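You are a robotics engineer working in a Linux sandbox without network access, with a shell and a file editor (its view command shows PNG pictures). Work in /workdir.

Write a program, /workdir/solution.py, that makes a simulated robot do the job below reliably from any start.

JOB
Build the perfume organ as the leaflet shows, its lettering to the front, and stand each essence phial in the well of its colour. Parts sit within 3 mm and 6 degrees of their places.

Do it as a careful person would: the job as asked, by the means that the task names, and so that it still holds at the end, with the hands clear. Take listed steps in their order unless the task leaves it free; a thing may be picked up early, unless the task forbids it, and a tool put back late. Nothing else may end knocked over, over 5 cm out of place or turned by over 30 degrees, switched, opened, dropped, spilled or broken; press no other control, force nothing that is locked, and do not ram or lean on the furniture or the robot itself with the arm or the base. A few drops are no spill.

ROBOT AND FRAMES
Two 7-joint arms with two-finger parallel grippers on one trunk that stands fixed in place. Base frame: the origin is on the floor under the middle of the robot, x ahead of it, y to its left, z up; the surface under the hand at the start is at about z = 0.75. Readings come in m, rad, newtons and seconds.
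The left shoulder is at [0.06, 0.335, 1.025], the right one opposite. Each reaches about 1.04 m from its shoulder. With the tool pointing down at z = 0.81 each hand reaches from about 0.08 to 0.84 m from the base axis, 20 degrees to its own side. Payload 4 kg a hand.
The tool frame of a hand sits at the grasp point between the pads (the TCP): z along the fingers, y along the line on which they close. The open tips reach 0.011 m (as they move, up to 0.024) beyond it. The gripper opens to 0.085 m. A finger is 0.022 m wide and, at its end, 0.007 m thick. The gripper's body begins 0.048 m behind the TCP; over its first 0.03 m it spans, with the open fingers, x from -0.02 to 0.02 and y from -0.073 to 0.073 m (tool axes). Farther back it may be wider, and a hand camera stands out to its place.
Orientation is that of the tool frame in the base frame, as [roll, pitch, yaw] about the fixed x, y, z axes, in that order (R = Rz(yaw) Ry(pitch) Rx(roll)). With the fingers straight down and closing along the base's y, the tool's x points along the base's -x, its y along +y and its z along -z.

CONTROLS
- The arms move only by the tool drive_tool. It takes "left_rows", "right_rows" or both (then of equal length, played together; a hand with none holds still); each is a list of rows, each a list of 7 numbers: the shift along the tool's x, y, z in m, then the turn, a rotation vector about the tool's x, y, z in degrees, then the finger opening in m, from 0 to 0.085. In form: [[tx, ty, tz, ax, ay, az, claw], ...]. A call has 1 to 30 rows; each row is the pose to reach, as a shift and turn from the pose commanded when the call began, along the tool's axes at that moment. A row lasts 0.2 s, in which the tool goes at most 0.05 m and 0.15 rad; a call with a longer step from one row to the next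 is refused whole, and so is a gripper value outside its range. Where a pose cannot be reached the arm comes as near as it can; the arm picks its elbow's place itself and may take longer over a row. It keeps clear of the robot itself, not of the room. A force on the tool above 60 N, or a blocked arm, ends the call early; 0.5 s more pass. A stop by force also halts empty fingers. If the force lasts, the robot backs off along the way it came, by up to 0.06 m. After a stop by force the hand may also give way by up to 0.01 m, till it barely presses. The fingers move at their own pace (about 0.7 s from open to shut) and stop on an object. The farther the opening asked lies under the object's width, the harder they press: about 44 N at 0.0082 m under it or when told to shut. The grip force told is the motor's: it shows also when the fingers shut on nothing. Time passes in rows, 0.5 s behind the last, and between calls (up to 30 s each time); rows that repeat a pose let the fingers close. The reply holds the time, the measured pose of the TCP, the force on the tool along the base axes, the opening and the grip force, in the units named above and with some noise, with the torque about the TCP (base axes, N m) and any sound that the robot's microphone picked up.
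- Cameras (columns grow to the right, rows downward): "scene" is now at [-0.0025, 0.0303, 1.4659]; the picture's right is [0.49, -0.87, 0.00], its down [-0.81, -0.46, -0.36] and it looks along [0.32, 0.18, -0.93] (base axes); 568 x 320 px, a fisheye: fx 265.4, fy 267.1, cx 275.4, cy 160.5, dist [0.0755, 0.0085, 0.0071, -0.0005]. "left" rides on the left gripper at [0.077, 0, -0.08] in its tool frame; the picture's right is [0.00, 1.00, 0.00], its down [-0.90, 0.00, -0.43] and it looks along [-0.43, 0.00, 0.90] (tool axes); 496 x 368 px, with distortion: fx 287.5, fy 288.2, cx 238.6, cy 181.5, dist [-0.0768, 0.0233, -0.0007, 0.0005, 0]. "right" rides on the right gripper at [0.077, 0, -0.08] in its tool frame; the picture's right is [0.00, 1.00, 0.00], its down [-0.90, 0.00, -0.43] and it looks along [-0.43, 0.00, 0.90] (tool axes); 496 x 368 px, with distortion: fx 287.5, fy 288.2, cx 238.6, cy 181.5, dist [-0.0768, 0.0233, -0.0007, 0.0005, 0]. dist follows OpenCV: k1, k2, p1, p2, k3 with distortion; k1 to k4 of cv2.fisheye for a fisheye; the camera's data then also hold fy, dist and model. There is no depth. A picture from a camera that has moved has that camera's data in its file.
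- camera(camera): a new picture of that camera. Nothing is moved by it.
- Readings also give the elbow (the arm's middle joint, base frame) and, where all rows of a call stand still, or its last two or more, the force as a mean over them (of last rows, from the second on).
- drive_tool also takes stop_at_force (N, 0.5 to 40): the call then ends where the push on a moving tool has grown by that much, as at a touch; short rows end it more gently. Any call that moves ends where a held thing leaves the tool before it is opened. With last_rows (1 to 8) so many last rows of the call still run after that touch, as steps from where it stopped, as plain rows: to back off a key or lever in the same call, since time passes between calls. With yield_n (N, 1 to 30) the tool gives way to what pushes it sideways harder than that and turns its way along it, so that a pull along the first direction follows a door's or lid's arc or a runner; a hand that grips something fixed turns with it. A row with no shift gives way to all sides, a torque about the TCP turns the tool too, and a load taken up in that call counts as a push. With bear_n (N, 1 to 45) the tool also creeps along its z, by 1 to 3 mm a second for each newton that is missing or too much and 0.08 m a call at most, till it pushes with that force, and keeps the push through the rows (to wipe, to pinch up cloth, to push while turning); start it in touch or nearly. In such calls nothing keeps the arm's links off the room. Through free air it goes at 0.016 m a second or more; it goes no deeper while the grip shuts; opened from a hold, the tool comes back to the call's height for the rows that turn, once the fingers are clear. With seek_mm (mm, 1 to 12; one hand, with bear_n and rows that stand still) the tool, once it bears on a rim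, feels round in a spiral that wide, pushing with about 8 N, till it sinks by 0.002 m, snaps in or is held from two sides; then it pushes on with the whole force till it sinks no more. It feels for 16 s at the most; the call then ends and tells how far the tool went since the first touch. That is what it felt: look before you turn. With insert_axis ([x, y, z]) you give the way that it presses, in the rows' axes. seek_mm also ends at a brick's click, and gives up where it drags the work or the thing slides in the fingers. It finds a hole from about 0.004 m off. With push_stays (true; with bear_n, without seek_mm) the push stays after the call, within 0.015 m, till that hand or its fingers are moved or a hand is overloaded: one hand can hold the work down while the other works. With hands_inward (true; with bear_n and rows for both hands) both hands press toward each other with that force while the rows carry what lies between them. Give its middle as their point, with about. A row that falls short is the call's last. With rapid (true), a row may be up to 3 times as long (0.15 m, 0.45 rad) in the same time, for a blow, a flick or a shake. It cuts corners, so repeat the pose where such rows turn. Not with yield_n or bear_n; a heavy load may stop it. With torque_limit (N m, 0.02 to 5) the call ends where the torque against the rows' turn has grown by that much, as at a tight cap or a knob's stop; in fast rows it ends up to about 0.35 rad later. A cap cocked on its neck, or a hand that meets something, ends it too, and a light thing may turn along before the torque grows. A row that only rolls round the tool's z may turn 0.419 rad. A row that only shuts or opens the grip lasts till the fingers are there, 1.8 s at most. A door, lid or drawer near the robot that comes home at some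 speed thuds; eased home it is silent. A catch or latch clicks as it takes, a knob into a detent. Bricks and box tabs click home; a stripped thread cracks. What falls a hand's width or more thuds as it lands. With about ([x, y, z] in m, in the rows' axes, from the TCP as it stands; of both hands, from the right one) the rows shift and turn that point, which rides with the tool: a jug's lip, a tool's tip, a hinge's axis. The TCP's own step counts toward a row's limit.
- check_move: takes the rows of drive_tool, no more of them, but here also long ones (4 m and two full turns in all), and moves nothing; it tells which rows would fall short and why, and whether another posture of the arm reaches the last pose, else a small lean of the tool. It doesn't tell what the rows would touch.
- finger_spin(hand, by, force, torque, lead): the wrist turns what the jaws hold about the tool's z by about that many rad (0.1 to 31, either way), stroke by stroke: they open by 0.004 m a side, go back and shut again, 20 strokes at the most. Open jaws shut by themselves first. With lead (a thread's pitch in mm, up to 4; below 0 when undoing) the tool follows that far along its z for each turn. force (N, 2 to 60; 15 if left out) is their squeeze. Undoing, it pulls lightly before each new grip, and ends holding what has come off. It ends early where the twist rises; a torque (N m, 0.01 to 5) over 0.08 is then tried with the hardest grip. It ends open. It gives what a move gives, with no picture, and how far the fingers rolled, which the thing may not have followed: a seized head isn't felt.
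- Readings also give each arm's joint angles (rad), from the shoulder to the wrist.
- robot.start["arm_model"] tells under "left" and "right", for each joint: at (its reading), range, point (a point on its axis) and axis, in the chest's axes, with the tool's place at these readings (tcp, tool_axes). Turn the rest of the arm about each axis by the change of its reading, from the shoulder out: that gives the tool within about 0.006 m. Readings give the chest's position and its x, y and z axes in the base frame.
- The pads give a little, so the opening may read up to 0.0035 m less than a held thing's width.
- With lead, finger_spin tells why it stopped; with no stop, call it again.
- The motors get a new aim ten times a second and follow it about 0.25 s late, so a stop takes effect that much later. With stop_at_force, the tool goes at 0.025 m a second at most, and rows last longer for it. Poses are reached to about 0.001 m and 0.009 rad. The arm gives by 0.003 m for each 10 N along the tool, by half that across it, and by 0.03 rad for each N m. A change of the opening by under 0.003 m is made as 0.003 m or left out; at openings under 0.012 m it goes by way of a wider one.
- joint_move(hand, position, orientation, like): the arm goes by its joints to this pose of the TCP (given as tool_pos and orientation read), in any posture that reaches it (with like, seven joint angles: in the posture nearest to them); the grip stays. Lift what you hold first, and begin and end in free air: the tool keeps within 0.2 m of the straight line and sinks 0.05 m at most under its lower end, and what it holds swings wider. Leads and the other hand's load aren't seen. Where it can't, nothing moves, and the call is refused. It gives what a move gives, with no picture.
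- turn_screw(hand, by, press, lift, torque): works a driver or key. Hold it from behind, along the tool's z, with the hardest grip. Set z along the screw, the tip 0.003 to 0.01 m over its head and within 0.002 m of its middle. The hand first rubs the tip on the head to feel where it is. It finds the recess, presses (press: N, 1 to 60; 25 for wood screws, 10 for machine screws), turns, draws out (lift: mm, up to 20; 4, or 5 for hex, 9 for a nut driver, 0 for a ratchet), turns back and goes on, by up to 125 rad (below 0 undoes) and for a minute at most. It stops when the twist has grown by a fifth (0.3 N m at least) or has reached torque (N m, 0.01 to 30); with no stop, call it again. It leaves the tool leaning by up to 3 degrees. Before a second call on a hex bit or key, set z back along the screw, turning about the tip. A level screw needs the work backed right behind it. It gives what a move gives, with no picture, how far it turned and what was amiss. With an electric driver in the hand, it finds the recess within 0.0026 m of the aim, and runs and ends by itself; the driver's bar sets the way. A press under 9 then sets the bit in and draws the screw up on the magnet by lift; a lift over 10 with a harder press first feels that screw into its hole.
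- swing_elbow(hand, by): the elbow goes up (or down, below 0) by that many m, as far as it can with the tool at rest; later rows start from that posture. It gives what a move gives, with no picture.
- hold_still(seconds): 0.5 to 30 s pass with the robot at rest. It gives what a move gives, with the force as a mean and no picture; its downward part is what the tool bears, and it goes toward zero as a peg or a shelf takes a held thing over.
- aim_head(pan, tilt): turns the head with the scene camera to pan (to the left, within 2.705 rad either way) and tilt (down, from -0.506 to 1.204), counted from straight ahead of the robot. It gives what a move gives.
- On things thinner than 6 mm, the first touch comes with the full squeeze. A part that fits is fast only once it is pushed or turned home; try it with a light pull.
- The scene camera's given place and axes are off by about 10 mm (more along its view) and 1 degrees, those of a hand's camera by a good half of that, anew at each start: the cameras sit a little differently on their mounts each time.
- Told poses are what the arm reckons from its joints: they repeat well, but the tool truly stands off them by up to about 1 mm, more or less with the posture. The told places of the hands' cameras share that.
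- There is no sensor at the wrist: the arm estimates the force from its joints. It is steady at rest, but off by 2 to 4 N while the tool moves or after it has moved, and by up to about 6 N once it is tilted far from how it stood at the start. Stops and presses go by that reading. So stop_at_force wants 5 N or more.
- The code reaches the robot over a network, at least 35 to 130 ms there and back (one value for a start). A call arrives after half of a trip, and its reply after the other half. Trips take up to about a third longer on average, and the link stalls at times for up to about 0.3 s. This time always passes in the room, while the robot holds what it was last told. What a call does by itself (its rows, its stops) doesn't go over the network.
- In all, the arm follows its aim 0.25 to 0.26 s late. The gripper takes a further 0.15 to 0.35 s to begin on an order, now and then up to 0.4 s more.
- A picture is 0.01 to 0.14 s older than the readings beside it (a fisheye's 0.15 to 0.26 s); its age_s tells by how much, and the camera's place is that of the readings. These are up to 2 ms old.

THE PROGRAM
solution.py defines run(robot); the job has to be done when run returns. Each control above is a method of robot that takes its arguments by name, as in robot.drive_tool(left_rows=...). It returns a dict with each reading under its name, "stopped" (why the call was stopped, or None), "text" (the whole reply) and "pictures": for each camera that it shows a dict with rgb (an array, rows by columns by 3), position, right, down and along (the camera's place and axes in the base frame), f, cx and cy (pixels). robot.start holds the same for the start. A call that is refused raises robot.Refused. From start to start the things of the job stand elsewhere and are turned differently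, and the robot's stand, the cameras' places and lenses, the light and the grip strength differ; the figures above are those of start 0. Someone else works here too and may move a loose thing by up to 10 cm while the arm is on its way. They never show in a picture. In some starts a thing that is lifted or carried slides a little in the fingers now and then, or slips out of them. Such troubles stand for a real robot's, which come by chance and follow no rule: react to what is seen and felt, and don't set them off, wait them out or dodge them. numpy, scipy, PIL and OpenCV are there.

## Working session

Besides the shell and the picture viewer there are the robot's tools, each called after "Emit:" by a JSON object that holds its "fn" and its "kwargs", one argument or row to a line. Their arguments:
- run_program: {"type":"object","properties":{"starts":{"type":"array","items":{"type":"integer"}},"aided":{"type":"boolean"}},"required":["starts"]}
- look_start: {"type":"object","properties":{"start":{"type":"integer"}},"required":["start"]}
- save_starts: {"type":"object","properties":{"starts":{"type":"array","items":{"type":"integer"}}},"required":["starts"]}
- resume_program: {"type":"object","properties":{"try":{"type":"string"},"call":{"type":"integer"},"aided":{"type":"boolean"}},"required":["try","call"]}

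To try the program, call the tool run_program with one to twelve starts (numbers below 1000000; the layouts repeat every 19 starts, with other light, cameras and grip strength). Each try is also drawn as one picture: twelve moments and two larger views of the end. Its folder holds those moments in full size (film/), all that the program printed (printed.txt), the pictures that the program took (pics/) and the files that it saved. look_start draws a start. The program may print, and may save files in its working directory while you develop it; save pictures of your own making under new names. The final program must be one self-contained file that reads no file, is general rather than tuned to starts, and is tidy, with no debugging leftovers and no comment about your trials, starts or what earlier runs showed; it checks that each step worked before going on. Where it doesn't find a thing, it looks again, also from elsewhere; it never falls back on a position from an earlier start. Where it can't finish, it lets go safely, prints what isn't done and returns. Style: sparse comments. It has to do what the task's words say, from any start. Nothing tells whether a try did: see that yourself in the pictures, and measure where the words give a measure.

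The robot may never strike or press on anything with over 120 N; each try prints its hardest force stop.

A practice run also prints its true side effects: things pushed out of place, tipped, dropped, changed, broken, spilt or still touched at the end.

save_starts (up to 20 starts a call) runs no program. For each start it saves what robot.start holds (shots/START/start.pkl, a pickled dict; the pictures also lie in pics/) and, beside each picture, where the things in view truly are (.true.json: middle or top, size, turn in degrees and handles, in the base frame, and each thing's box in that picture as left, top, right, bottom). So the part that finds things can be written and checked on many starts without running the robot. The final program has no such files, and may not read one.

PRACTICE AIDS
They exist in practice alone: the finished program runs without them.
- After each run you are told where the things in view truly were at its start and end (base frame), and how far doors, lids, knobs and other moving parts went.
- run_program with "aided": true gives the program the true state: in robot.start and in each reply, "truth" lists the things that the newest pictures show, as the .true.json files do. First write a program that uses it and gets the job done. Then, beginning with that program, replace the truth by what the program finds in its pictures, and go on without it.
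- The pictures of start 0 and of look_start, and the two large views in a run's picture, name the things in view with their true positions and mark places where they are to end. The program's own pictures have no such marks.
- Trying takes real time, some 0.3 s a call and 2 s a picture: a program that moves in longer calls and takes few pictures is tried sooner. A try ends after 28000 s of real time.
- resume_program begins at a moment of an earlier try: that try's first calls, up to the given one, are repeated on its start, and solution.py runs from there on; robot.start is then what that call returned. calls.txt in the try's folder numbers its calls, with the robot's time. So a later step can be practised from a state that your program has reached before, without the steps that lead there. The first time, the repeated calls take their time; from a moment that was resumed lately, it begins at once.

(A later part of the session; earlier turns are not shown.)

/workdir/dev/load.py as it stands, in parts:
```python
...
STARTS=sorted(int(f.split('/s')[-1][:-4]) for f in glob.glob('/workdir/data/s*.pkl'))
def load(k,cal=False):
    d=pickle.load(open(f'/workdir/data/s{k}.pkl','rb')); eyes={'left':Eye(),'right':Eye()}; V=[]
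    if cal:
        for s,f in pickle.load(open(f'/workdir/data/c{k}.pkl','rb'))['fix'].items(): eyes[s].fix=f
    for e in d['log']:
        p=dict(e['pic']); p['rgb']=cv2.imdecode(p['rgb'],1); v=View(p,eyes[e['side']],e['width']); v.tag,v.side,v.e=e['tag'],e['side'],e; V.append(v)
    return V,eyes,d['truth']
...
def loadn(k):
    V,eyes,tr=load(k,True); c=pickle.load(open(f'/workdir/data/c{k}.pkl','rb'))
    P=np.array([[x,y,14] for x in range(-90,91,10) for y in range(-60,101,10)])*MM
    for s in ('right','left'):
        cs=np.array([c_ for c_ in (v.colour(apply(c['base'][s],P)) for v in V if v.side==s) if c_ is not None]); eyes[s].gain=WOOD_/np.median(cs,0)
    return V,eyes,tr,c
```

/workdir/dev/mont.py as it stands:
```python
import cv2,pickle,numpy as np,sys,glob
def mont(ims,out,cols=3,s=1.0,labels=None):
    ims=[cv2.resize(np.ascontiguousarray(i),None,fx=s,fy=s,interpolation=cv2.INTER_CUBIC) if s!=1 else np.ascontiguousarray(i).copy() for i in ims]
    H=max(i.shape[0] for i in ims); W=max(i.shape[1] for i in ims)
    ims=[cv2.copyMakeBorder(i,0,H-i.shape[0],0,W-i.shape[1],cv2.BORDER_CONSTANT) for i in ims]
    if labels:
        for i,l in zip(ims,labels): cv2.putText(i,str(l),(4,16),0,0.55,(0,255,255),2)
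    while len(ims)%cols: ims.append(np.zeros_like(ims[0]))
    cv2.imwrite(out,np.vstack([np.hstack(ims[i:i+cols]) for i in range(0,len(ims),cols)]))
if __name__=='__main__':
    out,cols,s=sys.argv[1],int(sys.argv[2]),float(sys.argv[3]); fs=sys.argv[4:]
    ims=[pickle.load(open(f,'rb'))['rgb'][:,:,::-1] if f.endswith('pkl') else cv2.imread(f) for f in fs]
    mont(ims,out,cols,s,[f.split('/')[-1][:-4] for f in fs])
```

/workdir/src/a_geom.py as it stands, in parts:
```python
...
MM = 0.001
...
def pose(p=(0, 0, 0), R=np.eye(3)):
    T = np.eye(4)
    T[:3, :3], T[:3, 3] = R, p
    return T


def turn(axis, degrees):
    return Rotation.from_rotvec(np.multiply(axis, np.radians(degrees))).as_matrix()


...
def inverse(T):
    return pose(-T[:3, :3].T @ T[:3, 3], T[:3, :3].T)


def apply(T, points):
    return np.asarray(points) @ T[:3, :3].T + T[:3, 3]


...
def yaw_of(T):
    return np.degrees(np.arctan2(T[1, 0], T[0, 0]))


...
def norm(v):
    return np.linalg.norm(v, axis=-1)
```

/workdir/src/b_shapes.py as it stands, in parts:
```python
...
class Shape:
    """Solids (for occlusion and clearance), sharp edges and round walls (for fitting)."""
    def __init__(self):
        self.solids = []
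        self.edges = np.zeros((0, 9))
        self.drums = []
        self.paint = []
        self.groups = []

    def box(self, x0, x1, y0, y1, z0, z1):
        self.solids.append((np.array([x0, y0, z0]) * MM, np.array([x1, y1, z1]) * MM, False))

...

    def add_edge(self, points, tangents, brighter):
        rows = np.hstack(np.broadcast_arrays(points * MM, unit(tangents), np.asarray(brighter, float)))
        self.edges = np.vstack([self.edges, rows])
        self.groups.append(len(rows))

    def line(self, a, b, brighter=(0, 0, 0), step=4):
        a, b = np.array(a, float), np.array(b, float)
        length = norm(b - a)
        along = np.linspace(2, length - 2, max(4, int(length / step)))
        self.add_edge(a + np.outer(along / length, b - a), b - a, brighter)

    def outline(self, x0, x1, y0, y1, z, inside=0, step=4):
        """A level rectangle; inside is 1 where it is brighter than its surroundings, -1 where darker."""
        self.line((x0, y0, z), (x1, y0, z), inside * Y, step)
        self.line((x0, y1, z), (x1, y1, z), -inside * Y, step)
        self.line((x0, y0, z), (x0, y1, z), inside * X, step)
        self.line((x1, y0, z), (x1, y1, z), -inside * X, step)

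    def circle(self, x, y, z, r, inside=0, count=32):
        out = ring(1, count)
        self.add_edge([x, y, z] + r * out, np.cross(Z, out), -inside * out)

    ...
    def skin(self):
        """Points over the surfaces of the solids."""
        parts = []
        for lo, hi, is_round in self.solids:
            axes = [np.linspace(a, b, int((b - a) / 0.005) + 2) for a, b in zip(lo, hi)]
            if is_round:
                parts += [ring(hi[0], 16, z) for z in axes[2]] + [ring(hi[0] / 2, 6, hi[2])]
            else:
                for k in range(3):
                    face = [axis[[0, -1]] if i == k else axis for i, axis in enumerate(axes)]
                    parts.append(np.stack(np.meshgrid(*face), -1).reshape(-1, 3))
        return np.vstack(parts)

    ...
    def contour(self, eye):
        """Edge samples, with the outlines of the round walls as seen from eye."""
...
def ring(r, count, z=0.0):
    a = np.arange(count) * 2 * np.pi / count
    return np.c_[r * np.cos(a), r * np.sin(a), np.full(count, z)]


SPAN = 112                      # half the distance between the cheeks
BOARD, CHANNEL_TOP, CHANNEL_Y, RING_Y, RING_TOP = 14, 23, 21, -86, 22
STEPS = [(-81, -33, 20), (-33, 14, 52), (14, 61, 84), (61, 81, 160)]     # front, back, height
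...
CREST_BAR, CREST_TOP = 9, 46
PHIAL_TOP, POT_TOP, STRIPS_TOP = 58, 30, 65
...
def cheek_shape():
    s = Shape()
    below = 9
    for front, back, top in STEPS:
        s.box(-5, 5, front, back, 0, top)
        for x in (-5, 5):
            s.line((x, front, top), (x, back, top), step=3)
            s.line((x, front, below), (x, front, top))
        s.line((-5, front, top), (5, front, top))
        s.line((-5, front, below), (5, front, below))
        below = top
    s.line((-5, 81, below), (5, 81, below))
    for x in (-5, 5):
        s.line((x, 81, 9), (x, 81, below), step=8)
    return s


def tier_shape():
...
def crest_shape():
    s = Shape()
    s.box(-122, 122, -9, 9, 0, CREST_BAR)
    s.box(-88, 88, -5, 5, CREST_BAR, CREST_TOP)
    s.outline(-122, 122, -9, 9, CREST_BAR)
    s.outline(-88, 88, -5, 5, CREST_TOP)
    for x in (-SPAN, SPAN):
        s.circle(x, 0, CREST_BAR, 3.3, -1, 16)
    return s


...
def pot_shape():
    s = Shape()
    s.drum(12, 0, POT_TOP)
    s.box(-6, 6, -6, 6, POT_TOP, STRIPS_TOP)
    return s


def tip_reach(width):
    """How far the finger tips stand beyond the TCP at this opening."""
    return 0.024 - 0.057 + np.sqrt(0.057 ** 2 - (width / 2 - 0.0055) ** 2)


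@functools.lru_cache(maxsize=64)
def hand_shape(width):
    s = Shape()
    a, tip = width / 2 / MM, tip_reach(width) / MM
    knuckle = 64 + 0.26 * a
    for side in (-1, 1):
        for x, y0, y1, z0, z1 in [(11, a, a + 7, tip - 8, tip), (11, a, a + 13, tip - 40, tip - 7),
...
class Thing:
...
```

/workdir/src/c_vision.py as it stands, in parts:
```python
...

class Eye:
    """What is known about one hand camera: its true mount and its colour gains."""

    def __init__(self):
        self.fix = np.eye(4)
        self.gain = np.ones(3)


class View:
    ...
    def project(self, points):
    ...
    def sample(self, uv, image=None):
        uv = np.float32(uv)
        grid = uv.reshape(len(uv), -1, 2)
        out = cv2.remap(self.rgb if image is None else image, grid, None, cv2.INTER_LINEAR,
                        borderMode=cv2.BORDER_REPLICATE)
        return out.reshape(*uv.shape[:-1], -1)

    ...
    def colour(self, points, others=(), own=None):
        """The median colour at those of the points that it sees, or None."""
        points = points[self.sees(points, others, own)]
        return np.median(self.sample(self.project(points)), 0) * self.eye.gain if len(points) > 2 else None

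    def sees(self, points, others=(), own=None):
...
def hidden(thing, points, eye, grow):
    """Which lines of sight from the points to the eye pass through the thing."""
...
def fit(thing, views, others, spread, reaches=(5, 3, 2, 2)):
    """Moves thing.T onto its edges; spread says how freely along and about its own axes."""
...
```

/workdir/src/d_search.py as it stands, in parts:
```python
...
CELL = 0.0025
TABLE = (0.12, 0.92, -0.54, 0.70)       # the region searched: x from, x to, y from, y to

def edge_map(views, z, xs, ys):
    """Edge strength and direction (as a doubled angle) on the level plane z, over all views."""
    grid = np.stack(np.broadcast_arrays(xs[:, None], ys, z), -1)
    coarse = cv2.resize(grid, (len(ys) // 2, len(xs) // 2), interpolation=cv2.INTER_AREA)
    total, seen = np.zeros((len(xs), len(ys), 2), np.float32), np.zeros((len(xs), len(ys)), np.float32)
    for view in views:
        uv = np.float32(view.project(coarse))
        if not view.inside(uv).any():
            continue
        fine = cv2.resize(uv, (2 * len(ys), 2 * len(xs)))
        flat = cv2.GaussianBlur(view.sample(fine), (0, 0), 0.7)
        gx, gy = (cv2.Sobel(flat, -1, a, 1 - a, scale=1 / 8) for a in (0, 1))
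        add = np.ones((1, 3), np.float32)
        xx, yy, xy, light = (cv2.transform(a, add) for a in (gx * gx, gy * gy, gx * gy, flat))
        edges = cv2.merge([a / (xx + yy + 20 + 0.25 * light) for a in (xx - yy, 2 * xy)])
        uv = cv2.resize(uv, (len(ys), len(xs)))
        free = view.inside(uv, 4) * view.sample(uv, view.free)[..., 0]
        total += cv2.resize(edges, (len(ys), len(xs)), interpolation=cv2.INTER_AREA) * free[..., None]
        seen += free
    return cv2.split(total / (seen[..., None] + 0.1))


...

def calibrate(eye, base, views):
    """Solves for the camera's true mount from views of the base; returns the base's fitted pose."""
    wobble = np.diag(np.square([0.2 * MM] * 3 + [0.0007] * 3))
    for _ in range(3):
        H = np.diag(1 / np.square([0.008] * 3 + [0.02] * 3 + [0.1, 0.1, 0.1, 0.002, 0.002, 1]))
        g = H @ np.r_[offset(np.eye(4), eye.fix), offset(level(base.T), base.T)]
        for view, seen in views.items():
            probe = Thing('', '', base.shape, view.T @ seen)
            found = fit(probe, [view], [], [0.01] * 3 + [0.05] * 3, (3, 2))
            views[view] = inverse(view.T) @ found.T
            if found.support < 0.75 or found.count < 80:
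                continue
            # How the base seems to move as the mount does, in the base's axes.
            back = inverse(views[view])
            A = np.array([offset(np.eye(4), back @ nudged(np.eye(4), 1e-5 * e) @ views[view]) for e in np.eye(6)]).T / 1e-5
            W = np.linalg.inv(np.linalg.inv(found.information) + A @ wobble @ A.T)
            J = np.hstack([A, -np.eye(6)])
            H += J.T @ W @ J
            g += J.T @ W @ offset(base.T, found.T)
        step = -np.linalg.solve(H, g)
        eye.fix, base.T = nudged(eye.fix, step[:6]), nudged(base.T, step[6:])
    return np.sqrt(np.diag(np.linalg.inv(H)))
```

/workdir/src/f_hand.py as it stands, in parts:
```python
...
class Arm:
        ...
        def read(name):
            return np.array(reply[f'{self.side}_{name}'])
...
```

View /workdir/v/m.png

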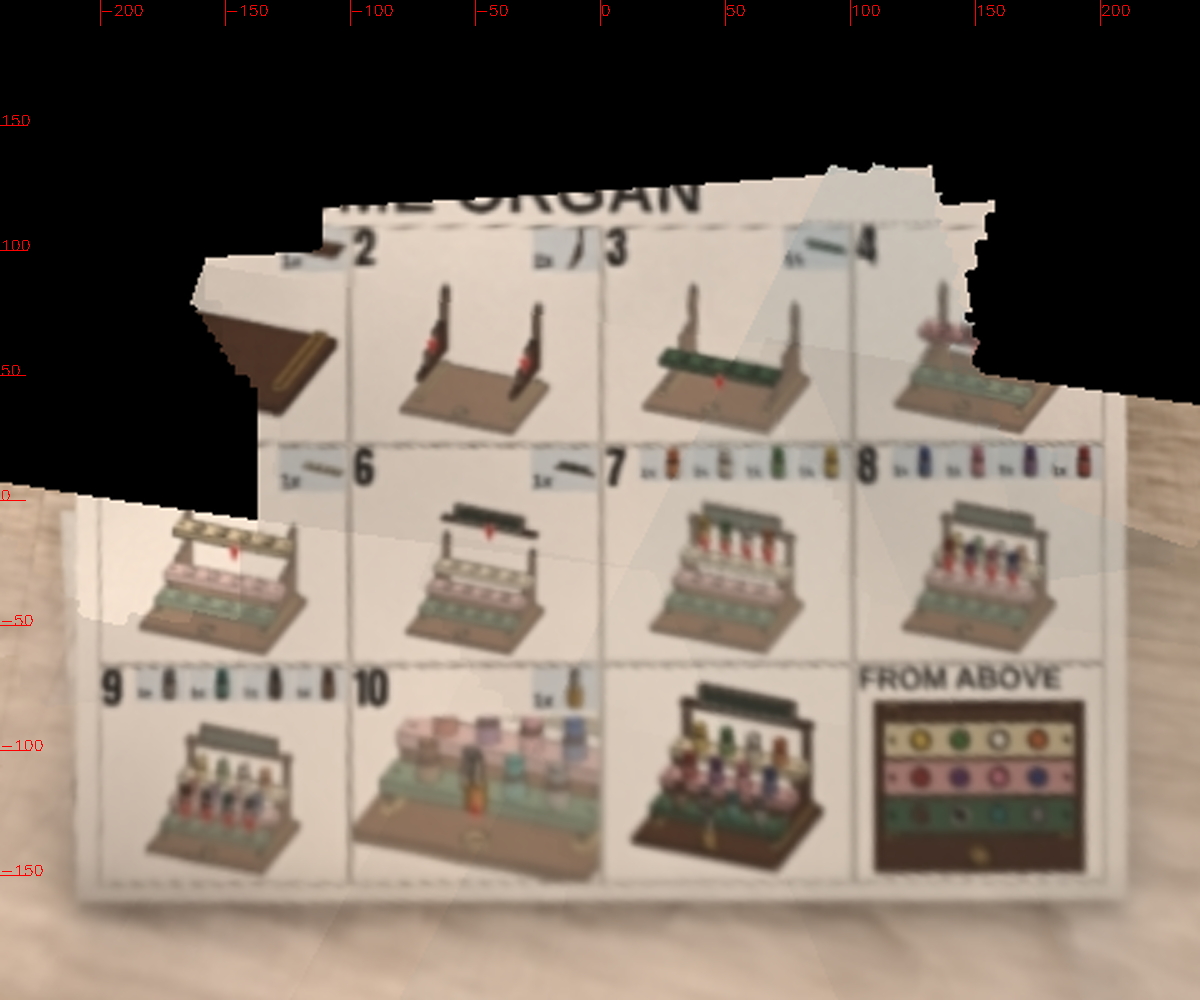

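```bash
cd /workdir && python3 - <<'E'
p='src/b_shapes.py'; s=open(p).read()
s=s.replace('''        self.paint = []
        self.groups = []
''','''        self.core, self.tint = np.zeros((0, 3)), None
''').replace('''        self.groups.append(len(rows))
''','')
s=s.replace('''    def add_edge(self''','''    def paint(self, points, tint):
        """Points at which every line of sight meets about this colour."""
        self.core, self.tint = np.array(points) * MM, tint

    def add_edge(self''')
s=s.replace("axes = [np.linspace(a, b, int((b - a) / 0.005) + 2) for a, b in zip(lo, hi)]","axes = [np.linspace(a, b, min(int((b - a) / 0.005) + 2, 40)) for a, b in zip(lo, hi)]")
s=s.replace('''        s.line((x, 81, 9), (x, 81, below), step=8)
''','''        s.line((x, 81, 9), (x, 81, below), step=8)
    s.paint([(0, y, z) for z in (15, 45, 75, 114, 150) for front, back, top in STEPS if z < top
             for y in range(front + 6, back, 10)], DARK_WOOD)
''')
s=s.replace('''        s.circle(x, 0, CREST_BAR, 3.3, -1, 16)
''','''        s.circle(x, 0, CREST_BAR, 3.3, -1, 16)
    s.paint([(x, 0, 9) for x in (-104, -96, 96, 104)] + [(x, 0, 45) for x in range(-80, 81, 16)], DARK_WOOD)
''')
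s=s.replace('''    s.box(-6, 6, -6, 6, POT_TOP, STRIPS_TOP)
    return s
''','''    s.box(-6, 6, -6, 6, POT_TOP, STRIPS_TOP)
    s.paint(np.vstack([ring(8, 8, 9), ring(8, 8, 18)]), AMBER)
    return s


def leaflet_shape():
    s = Shape()
    s.box(-225, 225, 0, 305, -6, 0)
    s.outline(-210, 210, 0, 300, 0, 0, 12)
    for y in (95, 184, 270):
        s.line((-200, y, 0), (200, y, 0), step=12)
    s.outline(109, 193, 13, 81, 0, -1, 3)
    s.paint([(x, y, 0) for x in range(115, 190, 8) for y in (18, 24, 77)], DARK_WOOD)
    return s
''')
s=s.replace('''SPAN = 112 ''','''# Colours as (log red/green, log blue/green, log brightness); a tint also has its tolerances.
BASE_RGB = np.array([118, 88, 72])
DARK_WOOD = (0.27, -0.19, 4.2), (0.1, 0.12, 0.35)
AMBER = (0.33, -0.72, 4.55), (0.13, 0.25, 0.4)
COLOURS = {'yellow': (0.17, -1.1, 4.98), 'green': (-0.53, -0.6, 4.69), 'white': (0.03, -0.02, 5.45),
           'orange': (0.65, -0.62, 4.92), 'red': (0.97, -0.07, 4.61), 'purple': (0.42, 0.67, 4.72),
           'pink': (0.5, 0.2, 5.24), 'blue': (-0.26, 0.61, 4.74), 'brown': (0.33, -0.23, 4.48),
           'black': (0.03, 0.01, 4.36), 'teal': (-0.86, 0.01, 4.73), 'grey': (0.0, 0.03, 5.04),
           'green tier': (-0.25, -0.19, 4.81), 'pink tier': (0.2, 0.03, 5.35), 'cream tier': (0.04, -0.1, 5.45)}
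ROWS = {'green tier': ('brown', 'black', 'teal', 'grey'), 'pink tier': ('red', 'purple', 'pink', 'blue'),
        'cream tier': ('yellow', 'green', 'white', 'orange')}       # from the lowest step up, left to right

SPAN = 112 ''')
open(p,'w').write(s)

p='src/c_vision.py'; s=open(p).read()
s=s.replace('''class Eye:''','''def hue(rgb):
    r, g, b = np.moveaxis(np.log(np.asarray(rgb) + 8), -1, 0)
    return np.stack([r - g, b - g, (r + g + b) / 3], -1)


def likeness(rgb, tint):
    return np.exp(-0.5 * (((hue(rgb) - tint[0]) / tint[1]) ** 2).sum(-1))


class Eye:''')
open(p,'w').write(s)

p='src/d_search.py'; s=open(p).read()
a=s.index('def edge_map'); b=s.index('def calibrate')
s=s[:a]+'''def level_plane(views, z, xs, ys):
    """For each view: where the cells of the level plane z lie in it, and how freely it sees them."""
    grid = np.stack(np.broadcast_arrays(xs[:, None], ys, z), -1)
    coarse = cv2.resize(grid, (len(ys) // 2, len(xs) // 2), interpolation=cv2.INTER_AREA)
    for view in views:
        uv = cv2.resize(np.float32(view.project(coarse)), (len(ys), len(xs)))
        inside = view.inside(uv, 4)
        if inside.any():
            yield view, uv, inside * view.sample(uv, view.free)[..., 0]


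def edge_map(views, z, xs, ys):
    """Edge strength and direction (as a doubled angle) on the level plane z, over all views."""
    total, seen = np.zeros((len(xs), len(ys), 2), np.float32), np.full((len(xs), len(ys)), 0.1, np.float32)
    for view, uv, free in level_plane(views, z, xs, ys):
        flat = cv2.GaussianBlur(view.sample(cv2.resize(uv, None, fx=2, fy=2)), (0, 0), 0.7)
        gx, gy = (cv2.Sobel(flat, -1, a, 1 - a, scale=1 / 8) for a in (0, 1))
        xx, yy, xy, light = (cv2.transform(a, np.ones((1, 3))) for a in (gx * gx, gy * gy, gx * gy, flat))
        edges = cv2.merge([a / (xx + yy + 20 + 0.25 * light) for a in (xx - yy, 2 * xy)])
        total += cv2.resize(edges, (len(ys), len(xs)), interpolation=cv2.INTER_AREA) * free[..., None]
        seen += free
    return cv2.split(total / seen[..., None])


def tint_map(views, z, xs, ys, tint):
    total, seen = np.zeros((len(xs), len(ys)), np.float32), np.full((len(xs), len(ys)), 0.1, np.float32)
    for view, uv, free in level_plane(views, z, xs, ys):
        total += view.sample(uv, np.float32(likeness(view.rgb * view.eye.gain, tint)))[..., 0] * free
        seen += free
    return total / seen


def scan(shape, rest, yaws, views, region=TABLE, count=8):
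    """The likeliest poses of a shape that rests like pose rest, shifted and turned on the table."""
    above = rest[:3, 3] + [1e-3, 0, 10]
    rows = shape.contour(apply(inverse(rest), above))
    points, tangents = apply(rest, rows[:, :3]), rows[:, 3:6] @ rest[:3, :3].T
    keep = np.flatnonzero((abs(tangents[:, 2]) < 0.3) & ~hidden(Thing('', '', shape, rest), points, above, -0.3 * MM))
    keep = keep[np.linspace(0, len(keep) - 1, min(len(keep), 90)).astype(int)]
    points, tangents, core = points[keep], tangents[keep], apply(rest, shape.core)
    pad = int(norm(np.vstack([points, core])[:, :2]).max() / CELL) + 2
    nx, ny = (2 * int((b - a) / CELL / 2) for a, b in (region[:2], region[2:]))
    xs, ys = (start + CELL * np.arange(-pad, n + pad) for start, n in ((region[0], nx), (region[2], ny)))

    def layers(points, make, *more):
        levels = np.round(points[:, 2] / 0.004)
        maps = {k: make(views, points[levels == k, 2].mean(), xs, ys, *more) for k in set(levels)}
        return [maps[k] for k in levels]

    edges, tints = layers(points, edge_map), layers(core, tint_map, shape.tint)
    layer = [e[0] for e in edges] + [e[1] for e in edges] + tints
    best, best_yaw = np.full((nx, ny), -np.inf, np.float32), np.zeros((nx, ny))
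    for yaw in yaws:
        cells = np.round(np.vstack([points, points, core]) @ turn(Z, yaw).T / CELL).astype(int) + pad
        doubled = 2 * (np.arctan2(tangents[:, 1], tangents[:, 0]) + np.radians(yaw + 90))
        weights = np.r_[np.cos(doubled) / len(points), np.sin(doubled) / len(points), [0.7 / max(len(core), 1)] * len(core)]
        score = np.zeros((nx, ny), np.float32)
        for (i, j, _), part, weight in zip(cells, layer, weights):
            cv2.scaleAdd(part[i:i + nx, j:j + ny], weight, score, score)
        best_yaw[score > best] = yaw
        best = np.maximum(best, score)
    peaks = np.argwhere((best == cv2.dilate(best, np.ones((5, 5)))) & (best > 0.08))
    peaks = sorted(peaks, key=lambda at: -best[tuple(at)])[:count]
    return [pose([xs[i + pad], ys[j + pad], 0], turn(Z, best_yaw[i, j])) @ rest for i, j in peaks]


def tinted(thing, views, others):
    """How well the pictures show the thing's tint where it should be."""
    points = apply(thing.T, thing.shape.core)
    others = [other for other in others if other is not thing]
    seen = [likeness(view.sample(uv) * view.eye.gain, thing.shape.tint) for view in views
            for uv in [view.project(points[view.sees(points, others)])] if len(uv)]
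    return np.concatenate(seen).mean() if seen else 0.0


'''+s[b:]
open(p,'w').write(s)
E
cat > dev/t_scan.py <<'E'
exec(open('dev/load.py').read())
SP=[.01,.01,.006,.1,.1,.05]
for kind,sh,yaws,n,sp,rest in (('cheek',cheek_shape(),range(0,360,2),6,[.01,.01,.003,.005,.02,.05],pose([0,0,.757])),('crest',crest_shape(),range(0,180,2),4,SP,pose([0,0,.757])),('pot',pot_shape(),[0],6,[.01,.01,.006,.001,.001,1e-4],pose([0,0,.753])),('leaflet',leaflet_shape(),range(-150,-30,2),3,[.02,.003,.01,.01,.05,.01],pose([0,0,.753],turn(X,60)))):
  if kind not in sys.argv[1]: continue
  for k in [int(a) for a in sys.argv[2:]] or STARTS:
        V,eyes,tr,c=loadn(k); views=[v for v in V if v.tag!='close']
        t0=time.time(); C=scan(sh,rest,yaws,views,TABLE,n); t1=time.time()
        F=[fit(Thing('','',sh,T),views,[],sp) for T in C]
        o=[]
        for f in F:
            cen=apply(f.T,[0,0,0])
            m=[t for t in tr.values() if kind in t['name'] and norm(np.array(t['centre'][:2])-cen[:2])<.006]; ti=tinted(Thing('','',sh,f.T),views,[])
            o.append('%s%.2f/%.2f'%('*' if m else '',f.support,ti)+('(%.2f,%.2f,%.0f,%.0f)'%(*cen[:2],cen[2]*1000-759,yaw_of(f.T)) if kind!='cheek' and len(o)<2 else ''))
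        print(k,kind,'%.1f'%(t1-t0),*o)
E
python3 dev/t_scan.py cheek,leaflet > /tmp/a.txt & python3 dev/t_scan.py crest,pot; wait; cat /tmp/a.txt
```

```text
19 crest 2.7 0.79/0.40(0.54,0.29,-0,95) 0.61/0.43(0.54,0.30,-1,95) 0.53/0.37 0.36/0.27
22 crest 2.5 0.47/0.56(0.67,0.33,-8,90) 0.51/0.44(0.67,0.34,-10,90) 0.29/0.41 0.31/0.41
30 crest 2.6 0.58/0.58(0.64,-0.49,4,118) 0.52/0.56(0.65,-0.52,-2,117) 0.43/0.49 0.44/0.45
39 crest 2.5 0.52/0.61(0.61,-0.51,0,114) 0.57/0.60(0.60,-0.50,5,114) 0.52/0.51 0.51/0.60
40 crest 2.6 0.81/0.42(0.54,0.37,-0,85) 0.66/0.47(0.54,0.37,-5,85) 0.28/0.21 0.35/0.33
42 crest 2.5 0.48/0.48(0.55,0.17,-10,92) 0.48/0.48(0.55,0.17,-10,92) 0.32/0.40 0.29/0.42
44 crest 2.7 0.49/0.69(0.63,-0.50,3,116) 0.49/0.70(0.69,-0.48,14,122) 0.46/0.58 0.47/0.77
46 crest 2.6 0.71/0.26(0.63,0.37,-1,81) 0.38/0.32(0.48,-0.02,-3,0) 0.40/0.23 0.56/0.30
47 crest 2.7 0.48/0.68(0.64,-0.49,9,119) 0.47/0.69(0.64,-0.48,10,119) 0.51/0.71 0.51/0.65
48 crest 2.5 0.73/0.44(0.62,0.44,-2,90) 0.30/0.32(0.49,0.03,-3,179) 0.35/0.29 0.34/0.31
50 crest 2.6 0.75/0.43(0.52,0.43,-1,88) 0.33/0.36(0.38,0.03,-1,179) 0.31/0.31 0.34/0.37
51 crest 2.6 0.42/0.78(0.70,-0.50,5,122) 0.42/0.72(0.69,-0.47,7,122) 0.37/0.64 0.39/0.64
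52 crest 2.7 0.78/0.41(0.69,0.39,0,90) 0.35/0.39(0.53,0.03,-1,-0) 0.34/0.33 0.37/0.59
54 crest 2.7 0.72/0.49(0.52,0.34,-1,90) 0.32/0.27(0.58,-0.46,-5,114) 0.30/0.29 0.32/0.38
56 crest 2.7 0.73/0.50(0.49,0.39,1,92) 0.32/0.30(0.35,0.17,-2,0) 0.30/0.27 0.32/0.25
19 pot 1.2 0.66/0.08(0.30,0.10,4,-0) 0.92/0.58(0.62,-0.06,-9,0) 0.47/0.00 0.42/0.00 0.45/0.01 0.39/0.00
22 pot 1.2 0.45/0.25(0.45,0.41,-11,-0) 0.66/0.15(0.57,-0.05,-7,0) 0.46/0.00 0.47/0.05 0.39/0.00 0.42/0.00
30 pot 1.2 0.69/0.09(0.42,0.10,5,0) 0.50/0.00(0.51,0.37,-13,-0) 0.98/0.67 0.40/0.00 0.45/0.18 0.72/0.00
39 pot 1.2 0.53/0.17(0.33,0.36,-13,0) 0.65/0.05(0.55,-0.02,7,0) 0.42/0.06 0.71/0.00 0.45/0.00 0.94/0.59
40 pot 1.4 0.62/0.12(0.30,0.05,3,-0) 0.39/0.00(0.45,0.42,-4,-0) 0.50/0.00 0.50/0.03 0.41/0.00 0.45/0.00
42 pot 1.2 0.49/0.15(0.28,0.05,-4,-0) 0.42/0.05(0.28,0.26,-14,0) 0.48/0.00 0.82/0.57 0.46/0.00 0.41/0.00
44 pot 1.2 0.63/0.08(0.46,0.11,3,0) 0.41/0.00(0.56,0.22,-11,-0) 0.38/0.17 0.36/0.05 0.92/0.68 0.40/0.00
46 pot 1.2 0.69/0.09(0.40,0.10,4,-0) 0.42/0.13(0.40,0.47,-12,0) 0.44/0.00 0.41/0.04 0.45/0.00 0.46/0.00
47 pot 1.3 0.62/0.14(0.35,-0.00,6,-0) 0.51/0.17(0.35,0.38,-12,-0) 0.42/0.00 0.42/0.04 0.50/0.00 0.46/0.00
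48 pot 1.3 0.64/0.09(0.40,0.15,5,-0) 0.43/0.00(0.55,0.36,-11,0) 0.36/0.00 0.42/0.00 0.39/0.00 0.38/0.00
50 pot 1.4 0.58/0.13(0.30,0.15,-7,-0) 0.96/0.58(0.21,0.15,-8,-0) 0.41/0.10 0.44/0.00 0.43/0.00 0.39/0.05
51 pot 1.5 0.65/0.09(0.40,0.00,4,-0) 0.43/0.16(0.41,0.38,-12,-0) 0.38/0.00 0.45/0.06 0.40/0.00 0.50/0.00
52 pot 1.3 0.70/0.09(0.45,0.15,3,-0) 0.44/0.00(0.61,0.58,-16,-0) 0.46/0.06 0.41/0.12 0.44/0.00 0.46/0.00
54 pot 1.4 0.56/0.13(0.30,0.05,1,0) 0.73/0.61(0.60,-0.21,-6,0) 0.44/0.10 0.43/0.00 0.40/0.00 0.43/0.00
56 pot 1.4 0.58/0.14(0.27,0.05,-6,0) 0.44/0.10(0.27,0.41,-10,-0) 0.40/0.03 0.40/0.00 0.43/0.00 0.46/0.00
19 cheek 5.5 *0.76/0.68 *0.75/0.69 0.47/0.57 0.29/0.42 0.27/0.40 0.31/0.58
22 cheek 5.2 0.58/0.65 0.32/0.58 *0.72/0.55 0.47/0.66 0.61/0.74 *0.67/0.67
30 cheek 5.4 *0.76/0.70 *0.84/0.61 0.62/0.49 0.74/0.50 0.77/0.48 0.71/0.49
39 cheek 5.3 0.46/0.68 *0.83/0.62 0.71/0.40 0.69/0.38 0.69/0.38 0.80/0.38
40 cheek 5.3 *0.77/0.57 *0.69/0.62 0.48/0.46 0.35/0.32 0.38/0.16 0.54/0.17
42 cheek 5.4 *0.72/0.63 *0.67/0.72 0.53/0.40 0.41/0.49 0.39/0.63 0.24/0.61
44 cheek 5.5 0.62/0.51 0.64/0.52 0.74/0.55 0.64/0.61 0.70/0.50 0.63/0.68
46 cheek 5.3 *0.72/0.54 *0.74/0.64 0.28/0.41 0.26/0.37 0.29/0.56 0.30/0.33
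47 cheek 5.6 0.72/0.60 0.55/0.54 *0.77/0.60 0.69/0.68 0.77/0.59 *0.72/0.67
48 cheek 5.6 *0.61/0.71 *0.62/0.57 0.33/0.59 0.27/0.40 0.30/0.33 0.38/0.50
50 cheek 5.7 *0.69/0.63 *0.66/0.68 0.37/0.58 0.27/0.36 0.27/0.33 0.30/0.33
51 cheek 5.8 0.53/0.60 0.66/0.61 0.48/0.60 0.63/0.50 0.36/0.53 0.44/0.54
52 cheek 6.4 *0.78/0.49 *0.77/0.65 0.47/0.45 0.30/0.42 0.31/0.38 0.40/0.52
54 cheek 6.7 *0.63/0.63 *0.57/0.63 0.42/0.22 0.54/0.35 0.57/0.26 0.38/0.49
56 cheek 7.1 *0.73/0.67 *0.73/0.66 0.27/0.59 0.28/0.55 0.37/0.58 0.27/0.53
19 leaflet 12.1 0.86/0.78(0.63,0.29,-5,-81) 0.30/0.38(0.27,0.30,-1,-90) 0.20/0.56
22 leaflet 12.9 0.85/0.68(0.74,0.23,-5,-90) 0.52/0.58(0.74,0.21,-6,-90) 0.19/0.55
30 leaflet 12.3 0.87/0.74(0.68,0.19,-5,-77) 0.59/0.58(0.69,0.17,-5,-77) 0.23/0.24
39 leaflet 12.8 0.86/0.63(0.63,0.15,-6,-97) 0.15/0.59(0.50,0.11,-6,-98) 0.22/0.38
40 leaflet 13.1 0.86/0.73(0.60,0.29,-5,-96) 0.86/0.73(0.60,0.29,-5,-96) 0.57/0.60
42 leaflet 12.9 0.84/0.65(0.61,0.22,-5,-99) 0.52/0.51(0.61,0.24,-5,-99) 0.27/0.34
44 leaflet 12.8 0.84/0.72(0.73,0.22,-4,-99) 0.84/0.72(0.73,0.22,-4,-99) 0.27/0.50
46 leaflet 11.9 0.89/0.77(0.76,0.21,-6,-75) 0.59/0.44(0.75,0.24,-6,-75) 0.22/0.57
47 leaflet 11.7 0.85/0.70(0.63,0.28,-5,-91) 0.57/0.58(0.63,0.29,-4,-91) 0.12/0.53
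48 leaflet 12.5 0.66/0.78(0.75,0.32,-5,-86) 0.74/0.02(0.17,-0.11,-5,-90) 0.71/0.02
50 leaflet 10.8 0.82/0.72(0.63,0.31,-4,-102) 0.23/0.42(0.27,0.36,-7,-90) 0.20/0.38
51 leaflet 10.3 0.78/0.66(0.75,0.16,-5,-97) 0.64/0.67(0.75,0.16,-4,-95) 0.24/0.40
52 leaflet 11.1 0.92/0.79(0.79,0.30,-5,-78) 0.22/0.45(0.41,0.35,-5,-88) 0.22/0.46
54 leaflet 10.1 0.72/0.69(0.61,0.20,-6,-90) 0.57/0.61(0.61,0.19,-5,-90) 0.11/0.59
56 leaflet 10.9 0.77/0.78(0.57,0.34,-3,-93) 0.15/0.54(0.28,0.23,-8,-90) 0.16/0.54
```

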